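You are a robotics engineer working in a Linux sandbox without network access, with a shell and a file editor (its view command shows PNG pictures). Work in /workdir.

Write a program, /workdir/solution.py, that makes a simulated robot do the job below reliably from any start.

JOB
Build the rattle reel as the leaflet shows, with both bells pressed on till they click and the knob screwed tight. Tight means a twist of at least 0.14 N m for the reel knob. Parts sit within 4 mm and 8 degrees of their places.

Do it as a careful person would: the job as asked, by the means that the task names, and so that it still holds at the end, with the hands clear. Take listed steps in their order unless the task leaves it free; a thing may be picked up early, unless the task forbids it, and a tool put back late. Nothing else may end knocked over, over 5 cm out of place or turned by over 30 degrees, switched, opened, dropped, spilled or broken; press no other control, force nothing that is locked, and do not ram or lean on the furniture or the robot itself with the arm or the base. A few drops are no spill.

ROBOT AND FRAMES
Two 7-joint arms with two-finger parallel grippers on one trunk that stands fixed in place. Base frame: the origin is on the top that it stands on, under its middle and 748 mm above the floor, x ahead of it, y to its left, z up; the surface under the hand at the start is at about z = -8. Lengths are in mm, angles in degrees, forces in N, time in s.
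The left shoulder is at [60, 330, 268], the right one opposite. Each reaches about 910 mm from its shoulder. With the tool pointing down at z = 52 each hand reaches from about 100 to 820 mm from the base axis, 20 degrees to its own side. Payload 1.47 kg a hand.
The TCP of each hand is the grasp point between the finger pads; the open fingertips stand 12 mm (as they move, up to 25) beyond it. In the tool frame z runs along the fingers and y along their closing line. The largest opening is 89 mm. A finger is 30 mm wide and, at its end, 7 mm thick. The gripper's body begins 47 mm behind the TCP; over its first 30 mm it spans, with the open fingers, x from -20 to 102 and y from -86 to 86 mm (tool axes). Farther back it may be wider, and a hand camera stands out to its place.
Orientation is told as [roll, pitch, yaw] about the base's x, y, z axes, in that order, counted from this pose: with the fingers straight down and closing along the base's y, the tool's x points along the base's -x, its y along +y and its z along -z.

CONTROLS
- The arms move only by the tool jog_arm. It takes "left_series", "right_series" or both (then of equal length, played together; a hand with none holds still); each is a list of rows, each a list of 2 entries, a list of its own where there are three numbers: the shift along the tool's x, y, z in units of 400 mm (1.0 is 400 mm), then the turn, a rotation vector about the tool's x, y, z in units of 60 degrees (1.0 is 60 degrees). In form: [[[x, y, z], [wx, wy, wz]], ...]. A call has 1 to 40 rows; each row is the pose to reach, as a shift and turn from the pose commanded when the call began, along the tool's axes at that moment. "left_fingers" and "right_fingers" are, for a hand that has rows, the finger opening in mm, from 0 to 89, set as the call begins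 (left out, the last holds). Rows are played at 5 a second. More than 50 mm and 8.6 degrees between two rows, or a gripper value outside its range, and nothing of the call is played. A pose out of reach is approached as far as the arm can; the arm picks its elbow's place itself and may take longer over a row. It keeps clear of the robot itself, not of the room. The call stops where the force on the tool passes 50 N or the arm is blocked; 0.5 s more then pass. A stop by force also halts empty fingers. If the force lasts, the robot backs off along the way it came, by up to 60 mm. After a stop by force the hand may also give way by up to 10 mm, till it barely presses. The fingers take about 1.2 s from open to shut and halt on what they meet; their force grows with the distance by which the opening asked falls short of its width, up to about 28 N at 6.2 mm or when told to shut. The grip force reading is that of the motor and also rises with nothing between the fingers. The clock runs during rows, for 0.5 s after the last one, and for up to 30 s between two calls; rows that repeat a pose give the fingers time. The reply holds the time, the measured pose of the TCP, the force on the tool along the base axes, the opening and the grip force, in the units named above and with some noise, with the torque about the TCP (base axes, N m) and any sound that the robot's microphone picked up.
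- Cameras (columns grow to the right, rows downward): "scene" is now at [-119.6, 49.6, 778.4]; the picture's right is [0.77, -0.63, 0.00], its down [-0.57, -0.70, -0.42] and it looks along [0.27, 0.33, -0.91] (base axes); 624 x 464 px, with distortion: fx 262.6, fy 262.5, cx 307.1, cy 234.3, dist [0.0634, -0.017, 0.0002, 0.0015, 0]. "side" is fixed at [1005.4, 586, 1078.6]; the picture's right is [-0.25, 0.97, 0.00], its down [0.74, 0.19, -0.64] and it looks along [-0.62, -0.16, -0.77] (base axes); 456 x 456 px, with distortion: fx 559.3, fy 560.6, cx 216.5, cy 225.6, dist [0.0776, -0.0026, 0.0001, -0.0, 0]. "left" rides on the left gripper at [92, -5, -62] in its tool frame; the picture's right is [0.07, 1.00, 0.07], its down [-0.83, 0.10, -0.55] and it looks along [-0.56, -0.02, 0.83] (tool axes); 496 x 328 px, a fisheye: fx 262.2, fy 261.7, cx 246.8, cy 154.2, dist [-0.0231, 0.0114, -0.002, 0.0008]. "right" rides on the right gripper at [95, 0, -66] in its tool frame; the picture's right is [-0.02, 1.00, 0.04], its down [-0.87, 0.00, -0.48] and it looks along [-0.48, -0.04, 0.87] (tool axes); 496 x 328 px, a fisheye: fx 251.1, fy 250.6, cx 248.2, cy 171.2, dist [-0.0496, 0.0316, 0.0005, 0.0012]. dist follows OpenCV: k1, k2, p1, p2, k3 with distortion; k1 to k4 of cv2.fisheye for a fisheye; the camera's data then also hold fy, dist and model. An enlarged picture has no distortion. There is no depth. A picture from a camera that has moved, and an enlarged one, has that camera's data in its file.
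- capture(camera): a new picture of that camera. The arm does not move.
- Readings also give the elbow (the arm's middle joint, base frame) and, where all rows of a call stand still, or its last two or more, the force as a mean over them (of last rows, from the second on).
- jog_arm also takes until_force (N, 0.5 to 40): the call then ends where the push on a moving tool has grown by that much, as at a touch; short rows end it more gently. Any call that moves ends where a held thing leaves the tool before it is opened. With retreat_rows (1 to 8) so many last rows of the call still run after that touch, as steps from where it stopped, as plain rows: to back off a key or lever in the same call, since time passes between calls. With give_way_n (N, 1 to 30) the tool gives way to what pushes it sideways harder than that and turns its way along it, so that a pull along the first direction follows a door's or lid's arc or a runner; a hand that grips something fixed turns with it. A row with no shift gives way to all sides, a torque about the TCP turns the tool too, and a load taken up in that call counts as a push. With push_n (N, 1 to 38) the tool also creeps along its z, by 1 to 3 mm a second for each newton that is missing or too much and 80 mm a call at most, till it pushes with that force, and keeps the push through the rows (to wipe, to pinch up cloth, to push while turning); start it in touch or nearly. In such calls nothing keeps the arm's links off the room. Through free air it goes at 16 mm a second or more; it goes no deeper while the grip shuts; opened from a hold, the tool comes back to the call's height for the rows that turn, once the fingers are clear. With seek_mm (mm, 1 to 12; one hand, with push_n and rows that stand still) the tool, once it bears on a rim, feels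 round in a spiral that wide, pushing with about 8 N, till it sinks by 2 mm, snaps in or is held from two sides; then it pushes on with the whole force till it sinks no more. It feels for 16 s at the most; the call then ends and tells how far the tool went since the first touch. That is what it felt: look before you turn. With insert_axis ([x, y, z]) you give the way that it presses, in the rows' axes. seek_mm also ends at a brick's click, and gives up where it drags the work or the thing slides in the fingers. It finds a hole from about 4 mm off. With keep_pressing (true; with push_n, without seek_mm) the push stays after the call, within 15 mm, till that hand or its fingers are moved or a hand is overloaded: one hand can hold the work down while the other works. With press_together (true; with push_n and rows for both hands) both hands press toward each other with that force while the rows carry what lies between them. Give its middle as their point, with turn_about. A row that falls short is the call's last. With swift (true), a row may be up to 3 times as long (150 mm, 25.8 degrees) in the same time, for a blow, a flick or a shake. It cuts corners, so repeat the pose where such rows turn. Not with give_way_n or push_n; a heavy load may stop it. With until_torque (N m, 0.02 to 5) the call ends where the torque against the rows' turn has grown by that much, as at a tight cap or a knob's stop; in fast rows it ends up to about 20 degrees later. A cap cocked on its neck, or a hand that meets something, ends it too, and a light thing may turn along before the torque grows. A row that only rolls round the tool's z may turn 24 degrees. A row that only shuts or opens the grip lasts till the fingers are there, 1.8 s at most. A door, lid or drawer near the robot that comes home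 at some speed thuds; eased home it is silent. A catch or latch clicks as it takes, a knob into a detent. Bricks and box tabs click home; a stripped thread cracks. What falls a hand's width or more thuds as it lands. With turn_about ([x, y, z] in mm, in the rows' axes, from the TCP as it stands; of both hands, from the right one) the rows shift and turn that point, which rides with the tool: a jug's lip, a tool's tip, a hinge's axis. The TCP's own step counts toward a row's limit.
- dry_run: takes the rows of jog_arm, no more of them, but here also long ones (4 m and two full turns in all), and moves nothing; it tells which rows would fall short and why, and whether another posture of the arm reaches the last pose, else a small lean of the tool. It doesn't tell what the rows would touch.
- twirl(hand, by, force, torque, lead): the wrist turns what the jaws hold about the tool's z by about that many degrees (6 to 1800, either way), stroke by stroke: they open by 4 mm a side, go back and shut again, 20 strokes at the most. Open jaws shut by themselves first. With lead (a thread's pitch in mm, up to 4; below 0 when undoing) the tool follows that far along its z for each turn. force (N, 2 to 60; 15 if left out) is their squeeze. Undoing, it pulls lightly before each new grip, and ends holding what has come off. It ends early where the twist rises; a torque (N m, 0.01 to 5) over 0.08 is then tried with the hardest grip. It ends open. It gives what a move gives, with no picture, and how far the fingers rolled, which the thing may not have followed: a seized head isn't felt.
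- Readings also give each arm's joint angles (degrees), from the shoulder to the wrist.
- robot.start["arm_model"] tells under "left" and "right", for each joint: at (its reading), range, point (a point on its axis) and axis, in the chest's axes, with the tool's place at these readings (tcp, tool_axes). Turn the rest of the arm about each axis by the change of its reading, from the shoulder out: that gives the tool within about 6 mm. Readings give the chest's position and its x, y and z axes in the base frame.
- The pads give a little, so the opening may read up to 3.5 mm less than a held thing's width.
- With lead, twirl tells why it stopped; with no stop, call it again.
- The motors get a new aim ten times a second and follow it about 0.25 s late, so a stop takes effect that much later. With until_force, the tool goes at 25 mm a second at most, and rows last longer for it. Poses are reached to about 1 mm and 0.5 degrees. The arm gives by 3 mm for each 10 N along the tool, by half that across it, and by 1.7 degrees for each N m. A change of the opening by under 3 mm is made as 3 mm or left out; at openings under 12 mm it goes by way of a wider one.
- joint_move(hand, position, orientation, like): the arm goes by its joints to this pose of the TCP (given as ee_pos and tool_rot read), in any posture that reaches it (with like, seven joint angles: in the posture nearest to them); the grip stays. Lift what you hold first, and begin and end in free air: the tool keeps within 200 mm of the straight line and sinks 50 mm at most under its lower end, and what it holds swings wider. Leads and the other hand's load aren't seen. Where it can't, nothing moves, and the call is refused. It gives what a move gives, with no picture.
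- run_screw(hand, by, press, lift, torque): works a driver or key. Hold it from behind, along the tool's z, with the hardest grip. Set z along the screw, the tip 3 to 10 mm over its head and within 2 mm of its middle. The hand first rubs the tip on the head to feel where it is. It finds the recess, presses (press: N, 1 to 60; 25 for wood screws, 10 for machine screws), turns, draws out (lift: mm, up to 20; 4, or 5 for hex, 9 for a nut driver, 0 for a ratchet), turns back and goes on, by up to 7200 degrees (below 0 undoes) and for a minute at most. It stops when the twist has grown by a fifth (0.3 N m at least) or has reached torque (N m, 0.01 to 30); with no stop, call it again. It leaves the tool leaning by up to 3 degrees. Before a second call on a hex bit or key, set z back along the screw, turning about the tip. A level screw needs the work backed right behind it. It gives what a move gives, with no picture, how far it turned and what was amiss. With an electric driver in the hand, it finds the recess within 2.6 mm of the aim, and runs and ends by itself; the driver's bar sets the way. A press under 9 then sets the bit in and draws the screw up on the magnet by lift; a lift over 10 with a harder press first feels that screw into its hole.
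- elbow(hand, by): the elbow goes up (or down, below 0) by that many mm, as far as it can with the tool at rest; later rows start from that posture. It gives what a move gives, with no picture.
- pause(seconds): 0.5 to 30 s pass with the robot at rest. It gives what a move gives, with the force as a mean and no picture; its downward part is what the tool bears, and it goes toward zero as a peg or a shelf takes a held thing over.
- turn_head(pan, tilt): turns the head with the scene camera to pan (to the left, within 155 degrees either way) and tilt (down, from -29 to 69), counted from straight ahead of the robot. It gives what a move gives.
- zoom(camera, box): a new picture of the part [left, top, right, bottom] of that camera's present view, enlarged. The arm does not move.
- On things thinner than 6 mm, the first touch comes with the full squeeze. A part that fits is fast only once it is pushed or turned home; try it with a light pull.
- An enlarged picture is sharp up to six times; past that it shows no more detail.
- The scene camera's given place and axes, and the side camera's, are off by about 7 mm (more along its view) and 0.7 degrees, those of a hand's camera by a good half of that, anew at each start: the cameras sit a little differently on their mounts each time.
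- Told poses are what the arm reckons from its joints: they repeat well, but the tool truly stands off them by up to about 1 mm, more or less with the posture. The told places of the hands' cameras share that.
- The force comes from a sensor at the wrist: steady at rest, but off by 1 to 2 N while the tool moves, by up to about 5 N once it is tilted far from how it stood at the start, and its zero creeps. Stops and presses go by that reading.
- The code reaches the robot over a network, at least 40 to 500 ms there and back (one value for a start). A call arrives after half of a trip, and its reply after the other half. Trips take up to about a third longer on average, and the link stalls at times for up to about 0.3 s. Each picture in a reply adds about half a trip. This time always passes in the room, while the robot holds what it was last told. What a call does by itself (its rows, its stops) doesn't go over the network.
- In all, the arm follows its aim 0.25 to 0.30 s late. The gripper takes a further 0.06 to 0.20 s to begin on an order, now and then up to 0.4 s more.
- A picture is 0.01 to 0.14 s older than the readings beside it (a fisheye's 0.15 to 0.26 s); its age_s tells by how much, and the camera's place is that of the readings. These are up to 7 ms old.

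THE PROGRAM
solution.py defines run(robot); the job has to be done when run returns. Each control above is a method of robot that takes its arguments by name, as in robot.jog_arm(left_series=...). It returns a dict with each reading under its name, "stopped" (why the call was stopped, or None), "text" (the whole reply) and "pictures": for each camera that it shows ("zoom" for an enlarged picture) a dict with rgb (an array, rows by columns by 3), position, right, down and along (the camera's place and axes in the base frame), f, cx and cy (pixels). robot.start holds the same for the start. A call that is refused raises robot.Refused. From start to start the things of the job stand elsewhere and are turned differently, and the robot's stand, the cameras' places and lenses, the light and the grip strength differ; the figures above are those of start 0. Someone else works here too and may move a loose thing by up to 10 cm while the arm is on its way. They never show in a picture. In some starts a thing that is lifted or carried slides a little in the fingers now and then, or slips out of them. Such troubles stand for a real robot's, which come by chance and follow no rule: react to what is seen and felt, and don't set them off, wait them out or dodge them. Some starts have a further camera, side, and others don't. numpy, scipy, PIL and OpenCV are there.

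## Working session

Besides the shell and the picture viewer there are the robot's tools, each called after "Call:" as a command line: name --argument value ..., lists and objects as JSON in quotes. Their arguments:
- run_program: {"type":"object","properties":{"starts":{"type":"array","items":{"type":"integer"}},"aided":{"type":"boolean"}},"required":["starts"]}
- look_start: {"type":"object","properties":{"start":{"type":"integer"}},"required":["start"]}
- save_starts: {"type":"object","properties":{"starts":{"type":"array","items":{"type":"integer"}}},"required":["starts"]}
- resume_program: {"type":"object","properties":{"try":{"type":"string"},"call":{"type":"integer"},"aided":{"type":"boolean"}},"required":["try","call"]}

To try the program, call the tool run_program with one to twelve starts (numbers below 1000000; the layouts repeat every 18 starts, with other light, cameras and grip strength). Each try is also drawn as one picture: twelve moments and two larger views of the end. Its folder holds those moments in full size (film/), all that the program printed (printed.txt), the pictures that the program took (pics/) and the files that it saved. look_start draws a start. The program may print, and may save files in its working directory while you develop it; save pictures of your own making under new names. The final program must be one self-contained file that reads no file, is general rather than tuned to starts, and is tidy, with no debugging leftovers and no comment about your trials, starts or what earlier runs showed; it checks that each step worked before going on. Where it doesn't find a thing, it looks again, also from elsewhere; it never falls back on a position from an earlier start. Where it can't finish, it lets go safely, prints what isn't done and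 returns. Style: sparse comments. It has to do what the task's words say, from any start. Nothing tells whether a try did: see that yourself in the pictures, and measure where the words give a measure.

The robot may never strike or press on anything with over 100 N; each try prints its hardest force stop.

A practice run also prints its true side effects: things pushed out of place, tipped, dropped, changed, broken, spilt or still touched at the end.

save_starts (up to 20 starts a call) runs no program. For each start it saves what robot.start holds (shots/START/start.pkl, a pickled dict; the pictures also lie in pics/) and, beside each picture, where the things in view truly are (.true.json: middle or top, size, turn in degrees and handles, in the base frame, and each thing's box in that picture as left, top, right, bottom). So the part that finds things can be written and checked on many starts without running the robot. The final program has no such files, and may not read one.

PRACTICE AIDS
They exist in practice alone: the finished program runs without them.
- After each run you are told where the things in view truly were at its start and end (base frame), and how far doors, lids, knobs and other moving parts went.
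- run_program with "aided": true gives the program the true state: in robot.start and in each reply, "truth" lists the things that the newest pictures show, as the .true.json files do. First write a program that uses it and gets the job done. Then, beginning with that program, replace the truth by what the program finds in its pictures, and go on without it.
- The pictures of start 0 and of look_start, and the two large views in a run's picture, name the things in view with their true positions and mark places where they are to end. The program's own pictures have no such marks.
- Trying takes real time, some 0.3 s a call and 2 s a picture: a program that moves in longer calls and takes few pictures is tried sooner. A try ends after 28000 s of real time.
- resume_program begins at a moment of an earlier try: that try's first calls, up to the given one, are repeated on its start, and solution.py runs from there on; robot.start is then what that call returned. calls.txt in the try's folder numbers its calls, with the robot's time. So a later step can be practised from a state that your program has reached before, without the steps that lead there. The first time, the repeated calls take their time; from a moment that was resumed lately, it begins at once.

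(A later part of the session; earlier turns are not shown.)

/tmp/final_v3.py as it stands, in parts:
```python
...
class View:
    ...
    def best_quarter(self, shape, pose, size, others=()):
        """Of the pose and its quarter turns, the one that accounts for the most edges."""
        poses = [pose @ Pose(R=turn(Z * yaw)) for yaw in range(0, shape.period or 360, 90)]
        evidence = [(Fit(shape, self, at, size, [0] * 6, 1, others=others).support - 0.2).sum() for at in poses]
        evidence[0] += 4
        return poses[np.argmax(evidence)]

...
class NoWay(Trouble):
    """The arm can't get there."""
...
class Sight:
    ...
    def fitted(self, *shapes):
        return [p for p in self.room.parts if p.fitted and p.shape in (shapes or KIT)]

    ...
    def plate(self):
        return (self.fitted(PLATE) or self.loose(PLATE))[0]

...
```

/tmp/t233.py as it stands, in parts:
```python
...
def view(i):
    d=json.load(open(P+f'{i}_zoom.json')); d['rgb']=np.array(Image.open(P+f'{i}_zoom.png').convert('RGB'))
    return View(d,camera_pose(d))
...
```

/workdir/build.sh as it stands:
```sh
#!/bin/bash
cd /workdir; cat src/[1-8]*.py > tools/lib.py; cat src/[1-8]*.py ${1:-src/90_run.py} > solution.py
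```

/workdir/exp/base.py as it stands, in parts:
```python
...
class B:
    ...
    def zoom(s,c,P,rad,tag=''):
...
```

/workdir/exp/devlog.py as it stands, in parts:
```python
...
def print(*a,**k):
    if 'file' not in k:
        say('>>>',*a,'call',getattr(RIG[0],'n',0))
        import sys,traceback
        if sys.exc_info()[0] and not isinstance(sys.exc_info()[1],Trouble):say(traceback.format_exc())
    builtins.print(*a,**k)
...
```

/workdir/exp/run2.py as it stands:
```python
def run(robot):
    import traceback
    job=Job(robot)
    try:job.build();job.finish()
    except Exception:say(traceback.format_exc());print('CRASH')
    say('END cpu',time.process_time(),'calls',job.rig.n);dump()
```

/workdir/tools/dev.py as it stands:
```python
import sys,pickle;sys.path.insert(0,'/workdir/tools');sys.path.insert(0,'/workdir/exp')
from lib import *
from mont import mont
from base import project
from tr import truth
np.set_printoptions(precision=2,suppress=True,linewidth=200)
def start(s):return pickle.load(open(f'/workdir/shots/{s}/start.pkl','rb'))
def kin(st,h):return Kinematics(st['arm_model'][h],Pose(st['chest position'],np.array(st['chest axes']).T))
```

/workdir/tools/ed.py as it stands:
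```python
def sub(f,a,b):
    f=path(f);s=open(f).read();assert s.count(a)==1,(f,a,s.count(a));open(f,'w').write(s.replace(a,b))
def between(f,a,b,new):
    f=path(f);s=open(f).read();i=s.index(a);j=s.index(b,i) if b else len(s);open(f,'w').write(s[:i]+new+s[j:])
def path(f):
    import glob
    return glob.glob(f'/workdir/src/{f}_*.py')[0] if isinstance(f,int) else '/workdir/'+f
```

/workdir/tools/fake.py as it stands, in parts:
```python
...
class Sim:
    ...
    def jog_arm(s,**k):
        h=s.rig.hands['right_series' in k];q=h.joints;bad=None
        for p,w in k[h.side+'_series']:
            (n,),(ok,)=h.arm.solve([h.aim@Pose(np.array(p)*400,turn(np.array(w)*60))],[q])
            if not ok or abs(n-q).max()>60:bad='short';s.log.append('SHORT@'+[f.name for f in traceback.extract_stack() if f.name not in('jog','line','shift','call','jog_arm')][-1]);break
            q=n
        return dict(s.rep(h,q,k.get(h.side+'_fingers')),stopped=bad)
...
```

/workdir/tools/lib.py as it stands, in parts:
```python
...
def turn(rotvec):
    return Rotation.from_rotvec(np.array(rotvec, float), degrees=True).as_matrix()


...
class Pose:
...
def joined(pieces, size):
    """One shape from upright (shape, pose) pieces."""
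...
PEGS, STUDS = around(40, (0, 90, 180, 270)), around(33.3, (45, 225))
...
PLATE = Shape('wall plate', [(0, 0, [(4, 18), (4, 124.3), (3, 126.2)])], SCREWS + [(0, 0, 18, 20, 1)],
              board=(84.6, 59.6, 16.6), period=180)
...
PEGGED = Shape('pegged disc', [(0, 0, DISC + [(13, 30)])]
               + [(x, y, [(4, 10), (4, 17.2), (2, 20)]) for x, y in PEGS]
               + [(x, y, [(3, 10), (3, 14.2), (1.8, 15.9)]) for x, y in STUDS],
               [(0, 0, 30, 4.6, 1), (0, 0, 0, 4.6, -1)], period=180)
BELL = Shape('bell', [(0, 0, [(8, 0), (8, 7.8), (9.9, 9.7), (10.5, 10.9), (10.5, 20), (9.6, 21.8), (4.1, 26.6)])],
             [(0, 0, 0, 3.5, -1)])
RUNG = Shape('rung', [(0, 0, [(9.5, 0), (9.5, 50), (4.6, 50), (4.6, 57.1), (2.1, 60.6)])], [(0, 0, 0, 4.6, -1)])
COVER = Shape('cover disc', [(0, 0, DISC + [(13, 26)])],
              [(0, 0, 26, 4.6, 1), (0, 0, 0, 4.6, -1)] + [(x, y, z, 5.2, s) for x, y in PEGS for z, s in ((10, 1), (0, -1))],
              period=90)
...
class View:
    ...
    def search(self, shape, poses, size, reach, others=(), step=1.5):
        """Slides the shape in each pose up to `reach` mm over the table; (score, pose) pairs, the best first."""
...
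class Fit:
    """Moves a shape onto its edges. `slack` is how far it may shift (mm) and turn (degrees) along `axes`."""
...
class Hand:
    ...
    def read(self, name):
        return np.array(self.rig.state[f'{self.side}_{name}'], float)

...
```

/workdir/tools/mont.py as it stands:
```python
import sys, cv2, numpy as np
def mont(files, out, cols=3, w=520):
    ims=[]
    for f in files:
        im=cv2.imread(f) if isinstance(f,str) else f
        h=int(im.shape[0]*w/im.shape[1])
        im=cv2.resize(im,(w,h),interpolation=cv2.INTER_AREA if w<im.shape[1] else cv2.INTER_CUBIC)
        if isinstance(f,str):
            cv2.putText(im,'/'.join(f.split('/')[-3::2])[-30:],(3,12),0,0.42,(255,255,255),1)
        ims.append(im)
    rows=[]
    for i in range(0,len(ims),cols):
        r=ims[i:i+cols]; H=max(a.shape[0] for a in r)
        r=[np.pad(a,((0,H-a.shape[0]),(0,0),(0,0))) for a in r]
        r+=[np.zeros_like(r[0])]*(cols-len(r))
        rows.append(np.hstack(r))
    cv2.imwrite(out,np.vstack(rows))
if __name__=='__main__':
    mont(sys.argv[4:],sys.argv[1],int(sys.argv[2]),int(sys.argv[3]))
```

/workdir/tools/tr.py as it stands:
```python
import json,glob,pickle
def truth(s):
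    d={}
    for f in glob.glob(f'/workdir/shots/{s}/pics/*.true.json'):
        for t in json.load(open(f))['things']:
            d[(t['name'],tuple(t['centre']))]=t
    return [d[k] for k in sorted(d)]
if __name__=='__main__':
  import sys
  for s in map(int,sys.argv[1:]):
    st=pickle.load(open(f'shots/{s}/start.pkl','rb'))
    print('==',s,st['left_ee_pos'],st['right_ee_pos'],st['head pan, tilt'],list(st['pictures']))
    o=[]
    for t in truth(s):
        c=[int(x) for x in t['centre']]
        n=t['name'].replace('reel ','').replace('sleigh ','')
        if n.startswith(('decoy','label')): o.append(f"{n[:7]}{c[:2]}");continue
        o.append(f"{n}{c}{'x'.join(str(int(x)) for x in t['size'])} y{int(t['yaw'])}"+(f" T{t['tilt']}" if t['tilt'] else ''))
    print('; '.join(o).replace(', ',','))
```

View /tmp/a.png

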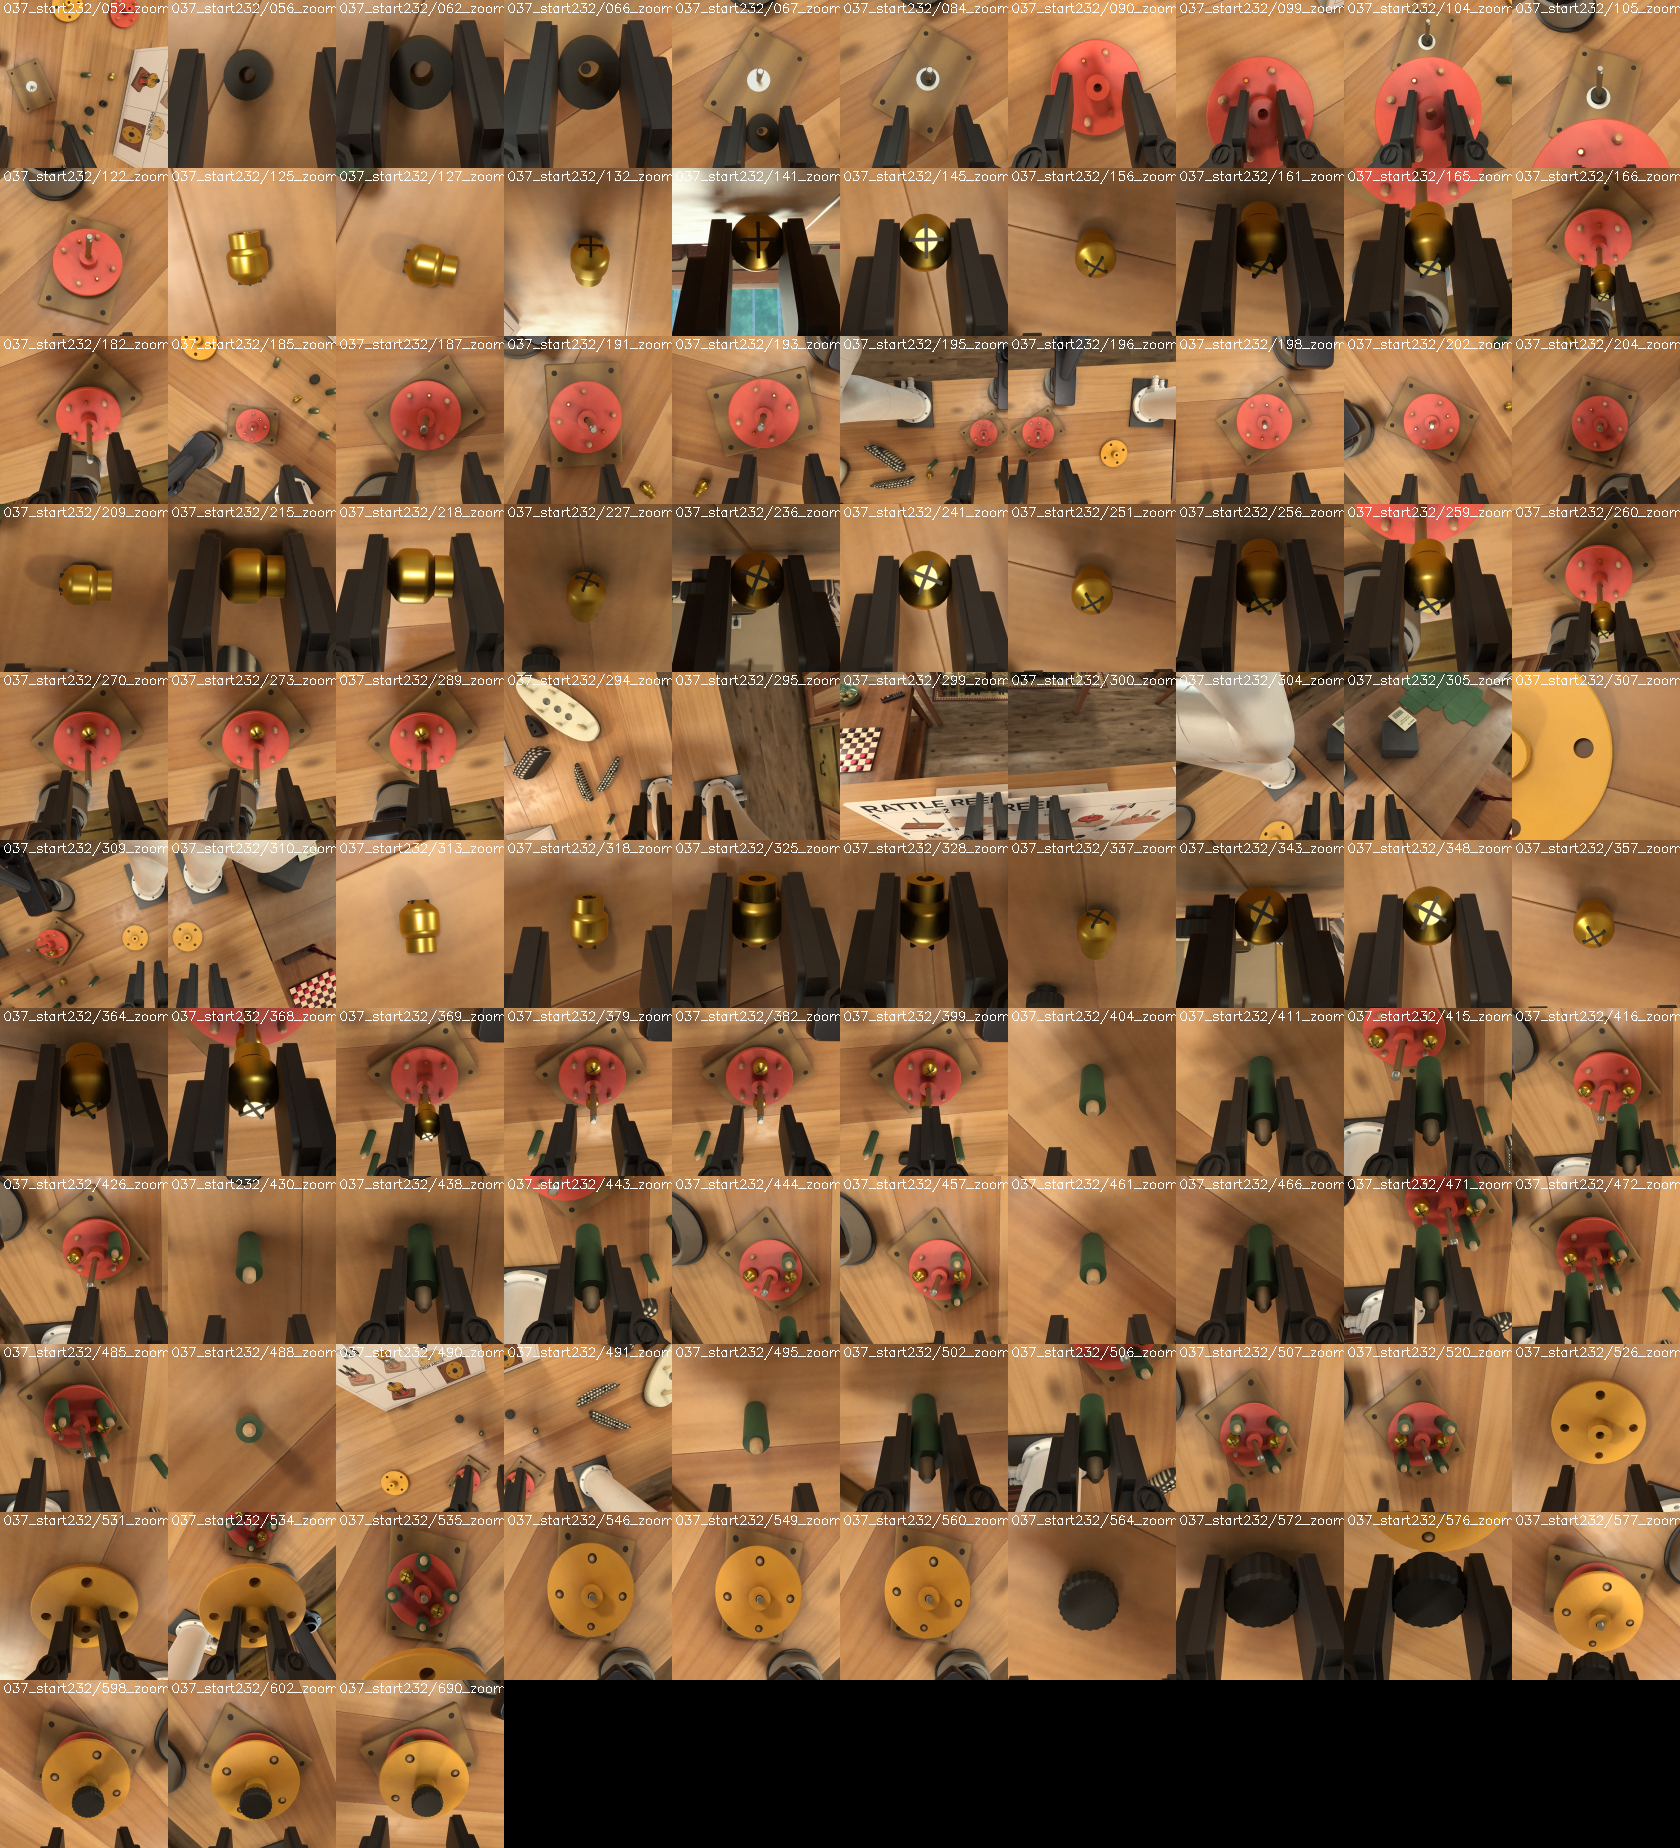

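```bash
cd /workdir && cat > /tmp/t233b.py <<'E'
exec(open('/tmp/t233.py').read().split('ims=[]')[0])
rng=np.random.default_rng(0)
for i in (545,548):
  v=view(i)
  base=[(PEGGED,Pose())]+[(BELL,Pose(np.array([x,y,10])*size)) for x,y in STUDS]+[(RUNG,Pose(np.array([x,y,10])*size)) for x,y in PEGS]
  reel=joined(base+[(COVER,Pose(Z*60*size))],size)
  seat=Pose([414,7,58-63.1*size],turn(Z*-170))@Pose(Z*32*size)
  _,pose=v.search(reel,[seat@Pose(R=turn(Z*y)) for y in range(-8,9,2)],size,12)[0]
  for span in (4,2): pose=Fit(reel,v,pose,size,[3,3,6,1,1,3],span).pose
  oth=[(PLATE,pose@Pose(-32*size*Z))]
  for sg in (.05,.15,.3):
    d=[]
    for k in range(20):
        reel=joined(base+[(COVER,Pose(Z*(60*size+rng.normal()*.5)+np.r_[rng.normal(size=2)*sg,0]))],size)
        f=Fit(reel,v,pose+np.r_[rng.normal(size=2)*.6,rng.normal()*1],size,[.5,.5,.3,.5,.5,3],others=oth)
        ev=[(Fit(reel,v,f.pose@Pose(R=turn(Z*y)),size,[0]*6,1,others=oth).support-.2).sum() for y in (0,90,180,270)]
        d.append(max(ev[1],ev[3])-ev[0])
    print(i,sg,np.sort(d).round().astype(int))
E
python /tmp/t233b.py; P=runs/037_start232/pics; python tools/mont.py /tmp/a.png 3 540 $P/{165,166,182,185,187,309}_zoom.png; grep -n zoom runs/037_start232/calls.txt | sed -n '32,35p'; 
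```

```text
545 0.05 [-11  -6  -4  -1  -1  -1  -1  -1   0   0   0   0   1   1   2   2   2   2
   3   3]
545 0.15 [-47 -37 -33 -30 -29 -25 -25 -22 -22 -14 -13 -13  -9  -9  -7  -4  -3  -1
   1   6]
545 0.3 [-146 -119 -111 -104  -90  -89  -83  -63  -59  -38  -37  -37  -25  -19
  -17  -15  -11    1    7    8]
548 0.05 [-10  -6  -6  -5  -3  -3  -2  -2  -1  -1   0   0   0   0   1   2   2   2
   2   7]
548 0.15 [-46 -36 -27 -26 -26 -23 -22 -20 -19 -17 -13 -11 -11  -9  -5  -2  -1   0
   0   3]
548 0.3 [-119 -100  -91  -68  -67  -65  -60  -59  -51  -39  -38  -38  -30  -27
  -24  -23   -6   -5   -4    0]
138:138 258.4 s zoom
139:139 258.6 s zoom
153:153 296.2 s zoom
156:156 299.2 s zoom
```

View /tmp/a.png

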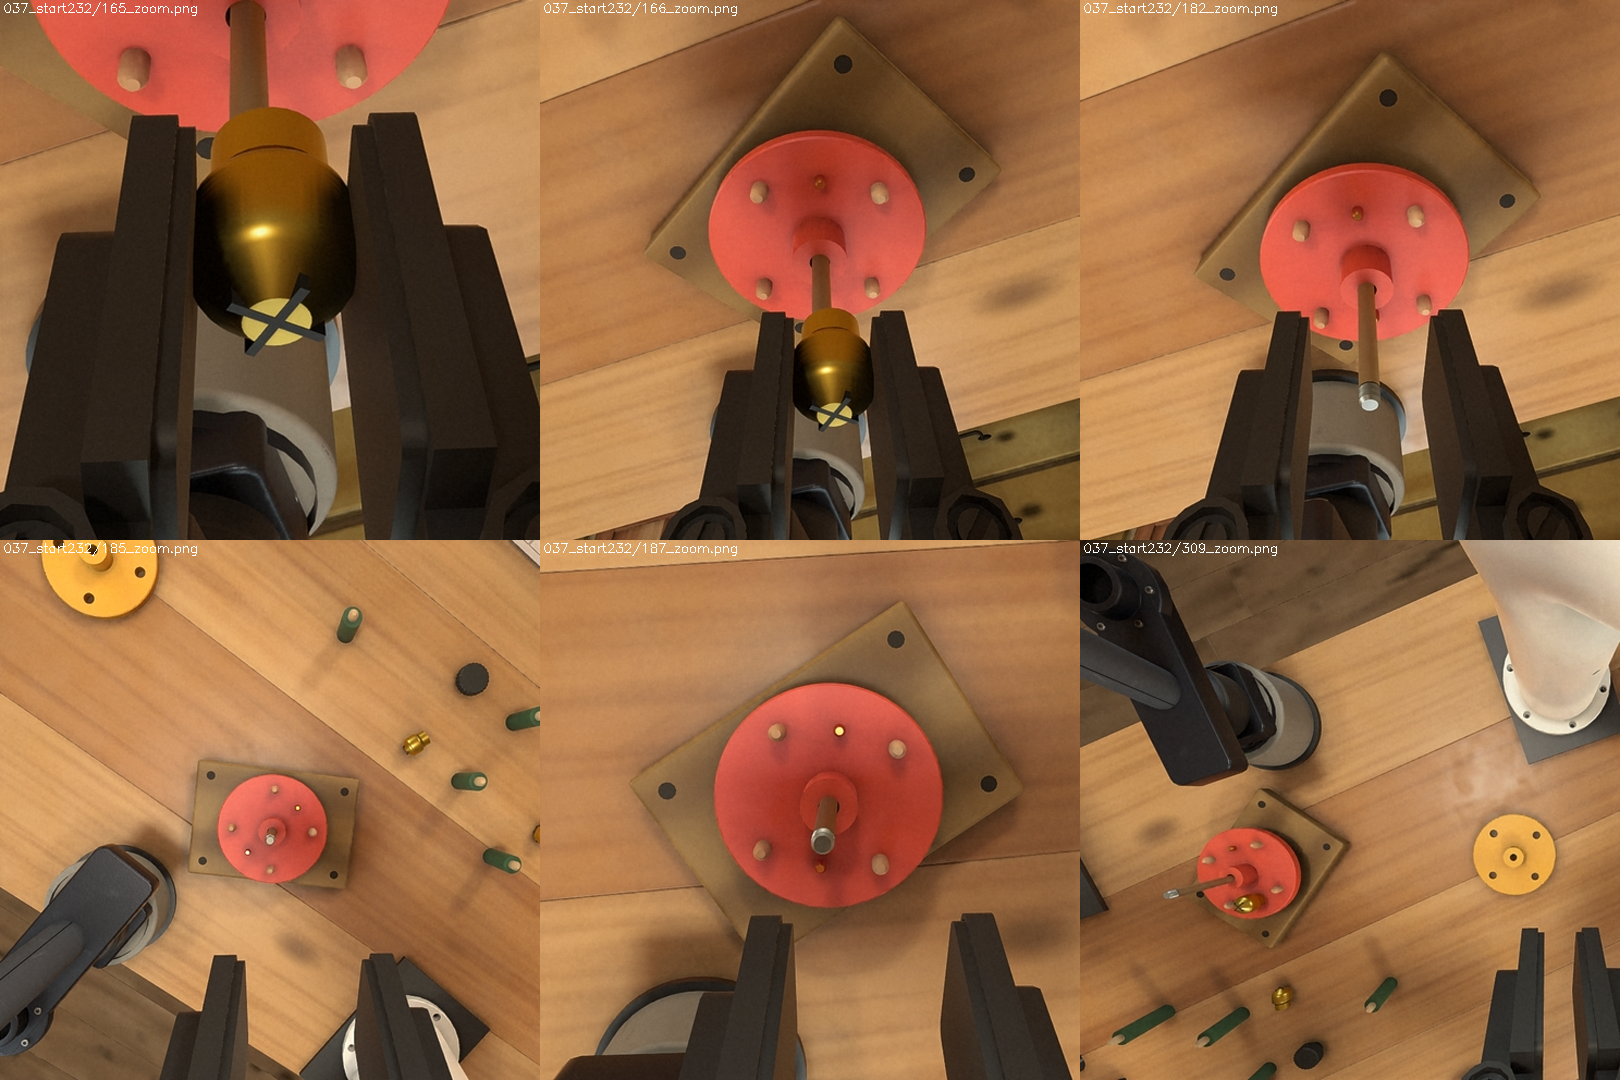

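```bash
cd /workdir && sed -n '139,153p' runs/037_start232/calls.txt; cat exp/res2.py | head -60; ls runs/037_start232/film
```

```text
139 258.6 s zoom
140 260.3 s jog_arm
141 261.3 s jog_arm
142 266.1 s jog_arm
143 267.0 s jog_arm
144 268.0 s jog_arm
145 269.0 s jog_arm
146 270.0 s jog_arm
147 272.1 s jog_arm
148 273.4 s jog_arm
149 290.6 s jog_arm
150 292.2 s jog_arm
151 295.2 s jog_arm
152 296.2 s jog_arm
153 296.2 s zoom
def run(robot):
    import traceback
    shim(robot)
    job=Job(robot)
    try:job.build();job.finish()
    except Exception:say(traceback.format_exc());print('CRASH')
    say('END cpu',time.process_time(),'calls',job.rig.n);dump()
00_0s.png
01_56s.png
02_81s.png
03_128s.png
04_188s.png
05_272s.png
06_378s.png
07_524s.png
08_727s.png
09_943s.png
10_1049s.png
11_1169s.png
```

```bash
cd /workdir && P=runs/037_start238/pics; ls $P | grep png | sed -n '15,36p' | tr '\n' ' '; python tools/mont.py /tmp/a.png 5 330 $(ls $P/*_zoom.png | sed -n '17,31p'); grep -n "spacer" runs/033_start148/out.txt runs/035_start148/out.txt runs/035_start166/out.txt | cut -c1-200 | head -30
```

```text
034_zoom.png 036_zoom.png 058_zoom.png 059_zoom.png 062_zoom.png 063_zoom.png 067_zoom.png 068_zoom.png 072_zoom.png 073_zoom.png 077_zoom.png 082_zoom.png 088_zoom.png 093_zoom.png 103_zoom.png 116_zoom.png 117_zoom.png 122_zoom.png 128_zoom.png 131_zoom.png 132_zoom.png 148_zoom.png runs/033_start148/out.txt:16:[121] inspect v 16 spacer [ 4.6 83.6 -1.1] yaw 0.0 tilt 0.0 moved [ 1.9 -0.2] sp0.86  ERR[ 0.6  0.6 -0.2] y0 t0
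runs/033_start148/out.txt:19:[126] PICK spacer lay right cost 10.8 lean -25 [ 56.  28.  47. 110. -19.  77.  13.] call 48
runs/033_start148/out.txt:23:[140] inspect v 20 spacer [ 4.9 82.8 -1.1] yaw 0.0 tilt 0.0 moved [ 0.3 -0.8] sp0.85  ERR[ 0.9 -0.2 -0.2] y0 t0
runs/033_start148/out.txt:31:[153] >>> Setback: the spacer is not in the fingers call 59
runs/033_start148/out.txt:34:[157] seek spacer [ 5.3 82.9 -1.1] yaw 0.0 tilt 0.0
runs/033_start148/out.txt:40:[162] PICK spacer fit right cost 3.3 lean 38 [  85.   18.   -3.  120.   47.   59. -129.] call 65
runs/033_start148/out.txt:43:[174] inspect v 24 spacer [ -4.2 155.2  -1.1] yaw 0.1 tilt 0.0 moved [0.1 0.7] sp0.83  ERR[-0.2  0.2 -0.2] y0 t0
runs/033_start148/out.txt:69:[219] seated v 28 spacer 0.69 dz -0.9  ERR[0.2 0.  0.2] y0 t0
runs/035_start148/out.txt:8:[114] inspect v 16 spacer [ 4.5 83.8 -1.1] yaw 0.0 tilt 0.0 moved [ 1.9 -0.1] sp0.87  ERR[ 0.5  0.8 -0.2] y0 t0
runs/035_start148/out.txt:10:[120] PICK spacer lay right cost 10.8 lean -25 [ 56.  28.  47. 110. -19.  77.  13.] call 48
runs/035_start148/out.txt:11:[137] inspect v 20 spacer [ 5.  82.7 -1.1] yaw 0.0 tilt 0.0 moved [ 0.5 -1.1] sp0.85  ERR[ 1.  -0.3 -0.2] y0 t0
runs/035_start148/out.txt:12:[147] >>> Setback: the spacer is not in the fingers call 56
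runs/035_start148/out.txt:13:[150] seek spacer [ 4.8 82.7 -1.1] yaw 0.0 tilt 0.0
runs/035_start148/out.txt:16:[156] PICK spacer fit right cost 4.2 lean 38 [  35.   35.   46.  105.   -2.   81. -141.] call 63
runs/035_start148/out.txt:17:[170] inspect v 24 spacer [99.2 87.1 -1.1] yaw 0.0 tilt 0.0 moved [0.5 1.2] sp0.83  ERR[ 0.2  0.1 -0.2] y0 t0
runs/035_start148/out.txt:24:[215] seated v 28 spacer 0.67 dz -1.2  ERR[-0.2 -0.2 -0. ] y0 t0
runs/035_start166/out.txt:8:[132] inspect v 16 spacer [ 4.8 83.2 -1.4] yaw 0.0 tilt 0.0 moved [-0.2 -0. ] sp0.85  ERR[ 0.8  0.2 -0.5] y0 t0
runs/035_start166/out.txt:10:[139] PICK spacer lay right cost 10.5 lean -25 [ 56.  28.  47. 110. -19.  77.  13.] call 50
runs/035_start166/out.txt:11:[154] inspect v 20 spacer [ 4.4 83.1 -1.4] yaw 0.1 tilt 0.0 moved [-0.3 -0.1] sp0.82  ERR[ 0.4  0.1 -0.5] y0 t0
runs/035_start166/out.txt:14:[185] PICK spacer fit right cost 3.6 lean 38 [  82.   18.   -3.  119.   43.   63. -133.] call 68
runs/035_start166/out.txt:15:[194] inspect v 23 spacer [ 20.8 138.9  -1.4] yaw 0.0 tilt 0.0 moved [0.  0.9] sp0.84  ERR[-0.2 -0.1 -0.5] y0 t0
runs/035_start166/out.txt:21:[245] seated v 27 spacer 0.75 dz -0.4  ERR[ 0.4 -0.3 -0.7] y0 t0
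```

View /tmp/a.png

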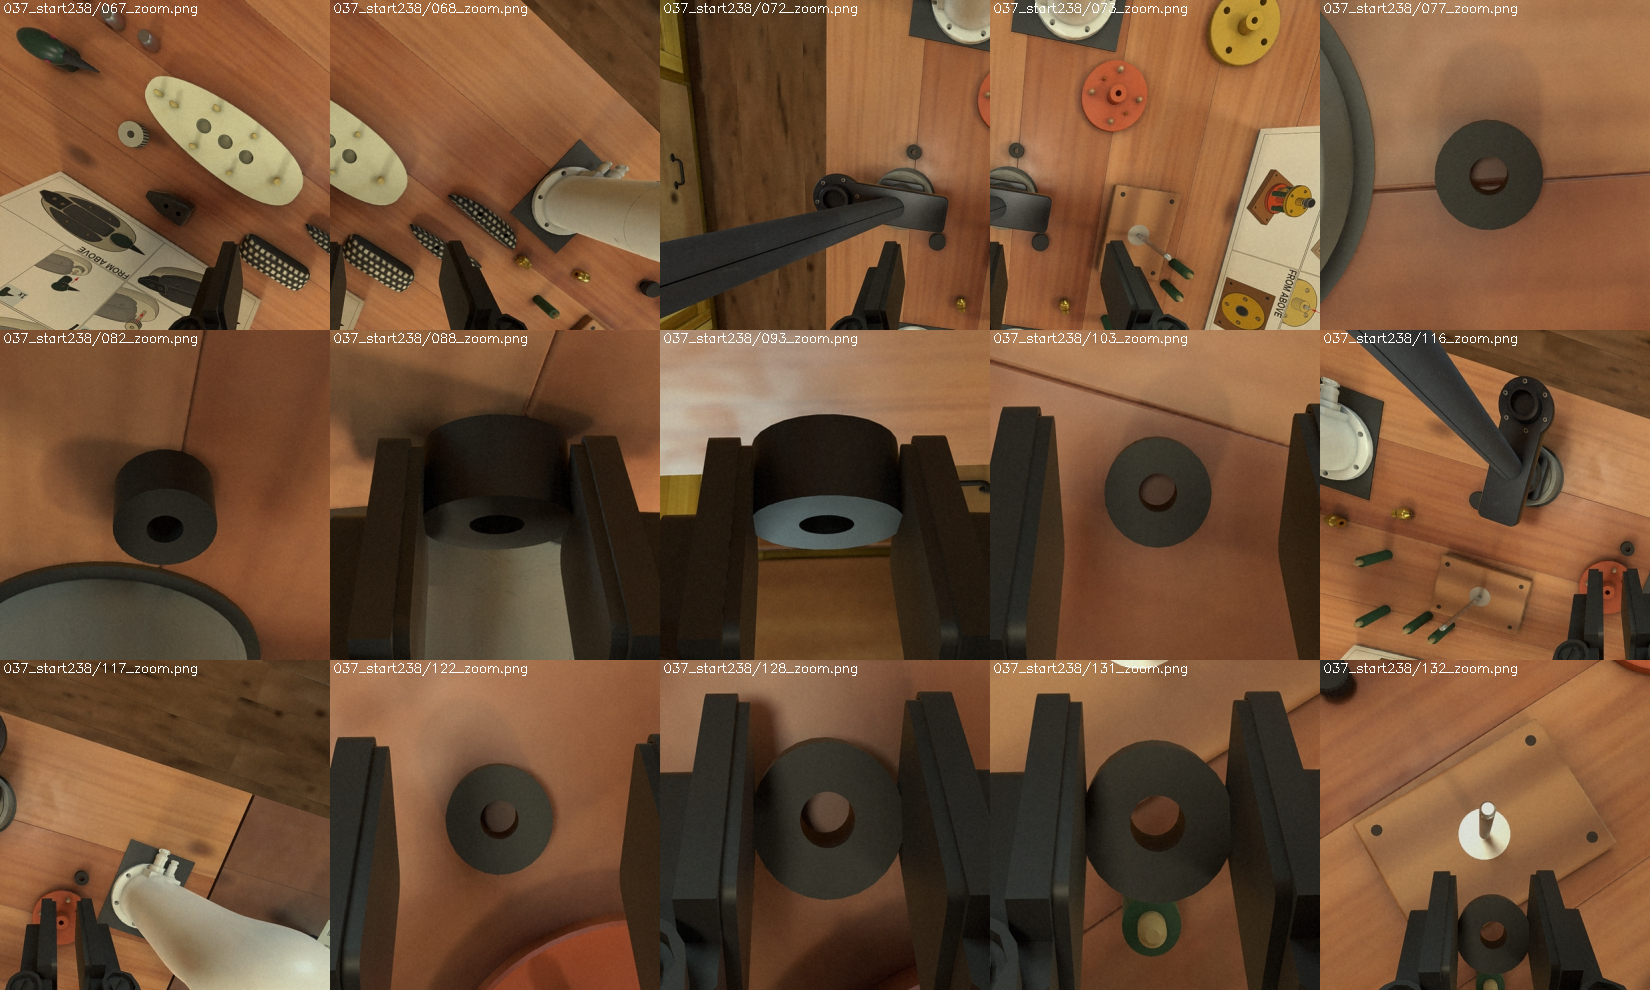

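```bash
cd /workdir; grep -n "slide" tools/dev.py exp/run2.py | cut -c1-260; grep -h "slide" runs/03[35]_*/out.txt | head -5 | cut -c1-200; grep -c "seek_mm" runs/02[4-9]_*/out.txt runs/03[35]_*/out.txt | grep -v ":0"
```

```text
[131] slide True [-0.21  0.31 -0.07] F [ 1.6 -0.9  5.2] call 64 [  3. -10.   3. 168. -47.  50. 153.]
[176] slide True [ 0.07 -0.19 -0.4 ] F [ 2.  -1.7  4.1] call 91 [-33. -15.  39. 164. -26.  54. 146.]
[312] slide True [0.14 0.44 0.66] F [0.3 0.  0.2] call 161 [   3.  -33.  -39.  171.  -33.   40. -132.]
[414] slide True [ 0.43 -0.16  0.8 ] F [ 0.7 -0.1  0.2] call 223 [  5. -55. -41. 181. -42.  54.  57.]
[487] slide True [ 0.13  0.07 -0.36] F [-0.3 -0.6  2.1] call 270 [-21. -29.  -1. 170.  -0.  38. -60.]
runs/028_start117/out.txt:2
runs/033_start148/out.txt:1
runs/033_start157/out.txt:1
runs/035_start148/out.txt:1
runs/035_start163/out.txt:1
```

```bash
cd /workdir && python - <<'E'
import glob,re,collections,numpy as np
d=collections.defaultdict(list)
for f in sorted(glob.glob('runs/*/out.txt')):
    if int(f[5:8])<14: continue
    last=None;seek=None
    for l in open(f):
        m=re.search(r'PICK (\w+)',l)
        if m:last=m[1]
        if 'seek_mm' in l: seek=l
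        m=re.search(r'slide (\w+) \[([^\]]*)\] F \[([^\]]*)\]',l)
        if m:
            e=np.array(m[2].split(),float);F=np.array(m[3].split(),float)
            if seek: print(f[5:-8],last,m[1],e,F,'|',re.sub(r"\{.*\}","",seek.strip())[:230])
            else: d[last].append((e[2],F[2]))
            seek=None
for k,v in d.items():
    v=np.array(v);print(k,len(v),'left',np.percentile(v[:,0],[0,10,50,90,97,100]).round(1),'F',np.percentile(v[:,1],[0,50,90,100]).round(1))
E
```

```text
014_start23 cover False [-2.21  3.07  9.8 ] [-1.8 -3.7  8.3] | [840]   #396 jog_arm  the right tool went since the first touch: [-2.5, 2.0, -0.8] [255.2, 58.9, 137.3] F [-1.8, -3.7, 8.3] T [-0.13, 0.07, 0.02]
014_start23 cover False [ 1.08 -0.82  9.27] [2.  3.5 5.9] | [884]   #411 jog_arm  the right tool went since the first touch: [0.4, -1.8, -0.7] [256.3, 56.6, 136.8] F [2.0, 3.5, 5.9] T [0.12, 0.05, 0.03]
014_start23 cover False [-1.83  2.65  9.39] [-0.9 -5.9 10.6] | [927]   #426 jog_arm  the right tool went since the first touch: [-2.3, 1.8, 0.0] [251.8, 54.0, 136.5] F [-0.9, -5.9, 10.6] T [-0.12, -0.01, 0.02]
016_start36 rung True [ 0.47 -2.4  -1.31] [1.9 0.6 6.9] | [642]   #347 jog_arm  the left tool went since the first touch: [-1.0, -2.0, -0.7] [297.4, 400.5, 82.6] F [1.9, 0.6, 6.9] T [0.09, -0.09, -0.03]
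016_start40 cover True [-1.78  1.07  0.48] [-0.3 -0.4  0.5] | [690]   #402 jog_arm  the left tool went since the first touch: [-2.8, 0.8, -34.1] | stopped in row 2 (left hand): it sank and bears again, or is held from two sides [246.3, -26.8, 126.3] F [-0.3, -0.4, 0.5] T [0.03, -0.05, -0.01]
021_start68 cover False [ 1.   -1.62  7.55] [1.9 0.3 7.6] | [748]   #398 jog_arm  the right tool went since the first touch: [0.7, -2.5, -0.4] [346.1, -53.1, 119.2] F [1.9, 0.3, 7.6] T [0.08, 0.19, 0.01]
022_start110 pegged True [-3.02 -0.02  2.17] [ 2.4 -2.3  8.2] | [367]   #161 jog_arm  the right tool went since the first touch: [-3.0, -0.7, -1.4] [268.8, -34.4, 70.9] F [2.4, -2.3, 8.2] T [-0.19, -0.06, -0.06]
028_start117 pegged False [-1.85 -2.01  4.91] [ 1.8 -0.3  8. ] | [222]   #108 jog_arm  the left tool went since the first touch: [-2.2, -1.4, -0.5] [274.0, 244.6, 69.5] F [1.8, -0.3, 8.0] T [-0.15, -0.24, -0.21]
028_start117 cover False [-0.31 -1.69  9.95] [ 2.3 -1.8  7. ] | [789]   #432 jog_arm  the left tool went since the first touch: [-1.1, -1.0, -1.1] [274.7, 252.0, 129.5] F [2.3, -1.8, 7.0] T [-0.1, -0.04, -0.05]
033_start148 pegged True [ 3.   -2.55  1.84] [ 0.2 -0.4  6.3] | [278]   #113 jog_arm  the right tool went since the first touch: [3.0, -2.6, -1.4] | stops so far: 1, the hardest at 50 N [257.3, -32.8, 74.7] F [0.2, -0.4, 6.3] T [0.02, 0.12, 0.02]
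033_start157 pegged False [-2.   -1.13  3.68] [1.3 0.8 9. ] | [204]   #94 jog_arm  the left tool went since the first touch: [-3.0, -0.9, -0.4] [293.2, 1.9, 75.6] F [1.3, 0.8, 9.0] T [-0.24, -0.15, 0.25]
035_start148 cover True [-1.39  2.09  1.24] [-0.4 -0.2  1. ] | [866]   #422 jog_arm  the left tool went since the first touch: [-2.3, 2.7, -33.9] | stopped in row 2 (left hand): it sank and bears again, or is held from two sides [246.4, -26.5, 126.8] F [-0.4, -0.2, 1.0] T [0.0, -0.03, 0.0]
035_start163 pegged True [-0.84  2.43  1.62] [ 2.8 -0.4  6.2] | [252]   #116 jog_arm  the left tool went since the first touch: [-1.5, 2.8, -2.9] [370.1, 41.7, 63.7] F [2.8, -0.4, 6.2] T [-0.07, -0.03, -0.08]
spacer 68 left [-0.6 -0.3  0.   0.5  0.8  1.2] F [-0.5  3.   4.4  5.6]
pegged 64 left [-1.  -0.4  0.1  1.3  2.2  2.4] F [-0.7  2.2  3.9  5.1]
bell 121 left [-0.   0.6  1.1  1.6  1.8  2. ] F [-0.8  0.2  1.1  3.6]
rung 214 left [-1.8 -0.9 -0.4  0.1  0.4  1.2] F [-0.7  1.1  2.6  5.2]
cover 50 left [-1.2 -0.6 -0.1  0.5  1.1  1.3] F [-1.1  1.8  3.   3.9]
```

```bash
cd /workdir && cat > solution.py <<'E'
def show(r):
    print(r.get('t'), r.get('right_ee_pos'), r.get('right_tool_rot'), r.get('right_wrist_force'), r.get('right_opening'), r.get('stopped'))
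    for t in r.get('truth') or []:
        if any(k in t['name'] for k in ('bell', 'plate', 'pegged')):
            print('  ', {k: v for k, v in t.items() if k != 'box'})
def run(robot):
    show(robot.start)
    show(robot.zoom(camera='right', box=[148, 100, 348, 300]))
    r = robot.jog_arm(right_series=[[[0, 0, 0], [0, 0, 0]]] * 2, push_n=8, seek_mm=3, insert_axis=[0, 0, 1])
    show(r)
    print(r['text'][-400:])
    show(robot.zoom(camera='right', box=[148, 100, 348, 300]))
E
```

```text
(no output)
```

Call:
resume_program --try "037_start232" --call 148 --aided true

```text
start 232: the program ran to its end; ended at 291 s after 3 calls; force stops 0; side effects: reel bell1 is still touched; picture: runs/038_start232/film.png
truly, at the start (base frame, mm): reel wall plate middle [174.0, -71.0, 54.0], turned -56.0 degrees; axle spacer middle [441.0, -86.0, 2.0], turned -23.0 degrees; pegged disc middle [437.0, 235.0, 9.0], turned -36.0 degrees; reel rung middle [345.0, 1.0, 24.0], turned 165.0 degrees; reel rung middle [397.0, -184.0, 24.0], turned -114.0 degrees; reel rung middle [316.0, -182.0, 24.0], turned -150.0 degrees; reel rung middle [281.0, -262.0, 24.0], turned 44.0 degrees; cover disc middle [240.0, 210.0, 8.0], turned 23.0 degrees; sleigh bell middle [335.0, -286.0, 5.0], turned -162.0 degrees; sleigh bell middle [447.0, 14.0, 5.0], turned -92.0 degrees; reel knob middle [393.0, -120.0, 5.0], turned 123.0 degrees; reel leaflet middle [611.0, -71.0, 122.0], turned -87.0 degrees; decoy wing middle [367.0, -425.0, 8.0], turned -81.0 degrees; decoy wing middle [253.0, -438.0, 8.0], turned -131.0 degrees; decoy back middle [514.0, -531.0, 19.0], turned -137.0 degrees; decoy tail middle [473.0, -660.0, 8.0], turned -74.0 degrees
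truly, at the end (base frame, mm): reel wall plate middle [174.0, -70.0, 54.0], turned -57.0 degrees; axle spacer middle [173.0, -69.0, 19.0], turned 13.0 degrees; pegged disc middle [174.0, -70.0, 39.0], turned 117.0 degrees; reel rung middle [345.0, 1.0, 24.0], turned 165.0 degrees; reel rung middle [397.0, -184.0, 24.0], turned -114.0 degrees; reel rung middle [316.0, -182.0, 24.0], turned -150.0 degrees; reel rung middle [281.0, -262.0, 24.0], turned 44.0 degrees; cover disc middle [240.0, 210.0, 8.0], turned 23.0 degrees; sleigh bell middle [335.0, -286.0, 5.0], turned -162.0 degrees; sleigh bell middle [203.0, -79.0, 46.0], turned 45.0 degrees; reel knob middle [393.0, -120.0, 5.0], turned 123.0 degrees; decoy wing middle [253.0, -438.0, 8.0], turned -131.0 degrees; decoy wing middle [367.0, -425.0, 8.0], turned -81.0 degrees; reel leaflet middle [611.0, -71.0, 122.0], turned -87.0 degrees
centre': [335.0, -286.0, 5.0], 'size': [19.0, 19.0, 25.0], 'yaw': -162.0, 'tilt': 94, 'foot_top_z': [-5.0, 16.0]}
   {'name': 'sleigh bell', 'centre': [206.0, -79.0, 51.0], 'size': [19.0, 19.0, 25.0], 'yaw': 45.0, 'tilt': 3, 'foot_top_z': [38.0, 64.0]}
None None None None None None
   {'name': 'reel wall plate', 'centre': [174.0, -70.0, 54.0], 'size': [157.0, 111.0, 117.0], 'yaw': -56.0, 'tilt': 0, 'foot_top_z': [-4.0, 112.0]}
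   {'name': 'pegged disc', 'centre': [174.0, -70.0, 40.0], 'size': [100.0, 100.0, 28.0], 'yaw': 120.0, 'tilt': 4, 'foot_top_z': [21.0, 58.0]}
   {'name': 'sleigh bell', 'centre': [335.0, -286.0, 5.0], 'size': [19.0, 19.0, 25.0], 'yaw': -162.0, 'tilt': 94, 'foot_top_z': [-5.0, 16.0]}
   {'name': 'sleigh bell', 'centre': [206.0, -79.0, 51.0], 'size': [19.0, 19.0, 25.0], 'yaw': 45.0, 'tilt': 3, 'foot_top_z': [38.0, 64.0]}
290.9 [202.2, -79.1, 66.7] [-0.4, 0.1, 164.2] [3.4, -0.9, 6.5] 19.2 None
   {'name': 'reel wall plate', 'centre': [174.0, -70.0, 54.0], 'size': [157.0, 111.0, 117.0], 'yaw': -57.0, 'tilt': 0, 'foot_top_z': [-4.0, 112.0]}
   {'name': 'pegged disc', 'centre': [174.0, -70.0, 39.0], 'size': [100.0, 100.0, 28.0], 'yaw': 117.0, 'tilt': 4, 'foot_top_z': [21.0, 58.0]}
   {'name': 'sleigh bell', 'centre': [335.0, -286.0, 5.0], 'size': [19.0, 19.0, 25.0], 'yaw': -162.0, 'tilt': 94, 'foot_top_z': [-5.0, 16.0]}
   {'name': 'sleigh bell', 'centre': [203.0, -79.0, 46.0], 'size': [19.0, 19.0, 25.0], 'yaw': 45.0, 'tilt': 4, 'foot_top_z': [33.0, 59.0]}
]
right_opening: 19.2
right_gripper_force: 28.0
right_joint angles: [55.3, -17.1, 5.9, 165.3, 3.4, 31.3, 73.9]
right_elbow: [35.1, -356.9, 563.0]
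right joints allow a turn about the tool's z of: [140.0, -300.0]
the right tool went since the first touch: [-2.4, -1.1, -0.3]
chest position: [-0.1, -0.1, 268.0]
chest axes: [[1.0, 0.0, 0.0], [0.0, 1.0, 0.0], [0.0, 0.0, 1.0]]
head pan, tilt: [0.5, 64.1]
None None None None None None
   {'name': 'reel wall plate', 'centre': [174.0, -70.0, 54.0], 'size': [157.0, 111.0, 117.0], 'yaw': -57.0, 'tilt': 0, 'foot_top_z': [-4.0, 112.0]}
   {'name': 'pegged disc', 'centre': [174.0, -70.0, 39.0], 'size': [100.0, 100.0, 28.0], 'yaw': 117.0, 'tilt': 4, 'foot_top_z': [21.0, 58.0]}
   {'name': 'sleigh bell', 'centre': [335.0, -286.0, 5.0], 'size': [19.0, 19.0, 25.0], 'yaw': -162.0, 'tilt': 94, 'foot_top_z': [-5.0, 16.0]}
   {'name': 'sleigh bell', 'centre': [203.0, -79.0, 46.0], 'size': [19.0, 19.0, 25.0], 'yaw': 45.0, 'tilt': 4, 'foot_top_z': [33.0, 59.0]}
```

```bash
cd /workdir && python - <<'E'
import sys; sys.path.insert(0,'tools')
from ed import sub
sub(70,"""                change = view.best_quarter(reel, best.pose, room.size, [(PLATE, plate.pose)]) @ disc.inv
                for part in turning:
                    part.pose = change @ part.pose
""","""                if not self.fitted(COVER):  # the cover hides the bells, and all quarter turns look alike
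                    best.pose = view.best_quarter(reel, best.pose, room.size, [(PLATE, plate.pose)])
                for part in turning:
                    part.pose = best.pose @ disc.inv @ part.pose
""")
sub(70,"""        hand.reluctance += 10
""","""        hand.reluctance += 10
        if len(tools) < 4:
            raise NoWay(f'the {hand.side} hand gets too few views of the plate')
""")
E
./build.sh && python -c "import solution" && cp solution.py /tmp/final_v4.py && diff /tmp/final_v3.py solution.py; timeout 500 python tools/fake.py '[17,0]' '[0]' | cut -c1-420
```

```text
1301a1302,1303
>         if len(tools) < 4:
>             raise NoWay(f'the {hand.side} hand gets too few views of the plate')
1391c1393,1394
<                 change = view.best_quarter(reel, best.pose, room.size, [(PLATE, plate.pose)]) @ disc.inv
---
>                 if not self.fitted(COVER):  # the cover hides the bells, and all quarter turns look alike
>                     best.pose = view.best_quarter(reel, best.pose, room.size, [(PLATE, plate.pose)])
1393c1396
<                     part.pose = change @ part.pose
---
>                     part.pose = best.pose @ disc.inv @ part.pose
0 0 23s OK call6 spL38:4 peL38:3 be~L-30:15 beL0:4 +beL calr6 be~R-42:16 beL0:8 +beL ruL0:3 ruL0:3 ruL0:5 SHORT@lower ruL0:8 coL0:5 knL0:2 +knL
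17 0 100s FAIL calr6 spR38:3 peR38:4 !Setback: calib be~R0:16 be~R-30:9 beR0:4 +beR be~R-25:14 be~R-30:9 beR0:4 +beR ruR0:2 ruR0:3 ruR0:4 ru~R28:10 ruR0:2 co~R-25:7 coR0:2 TIMEOUT
```

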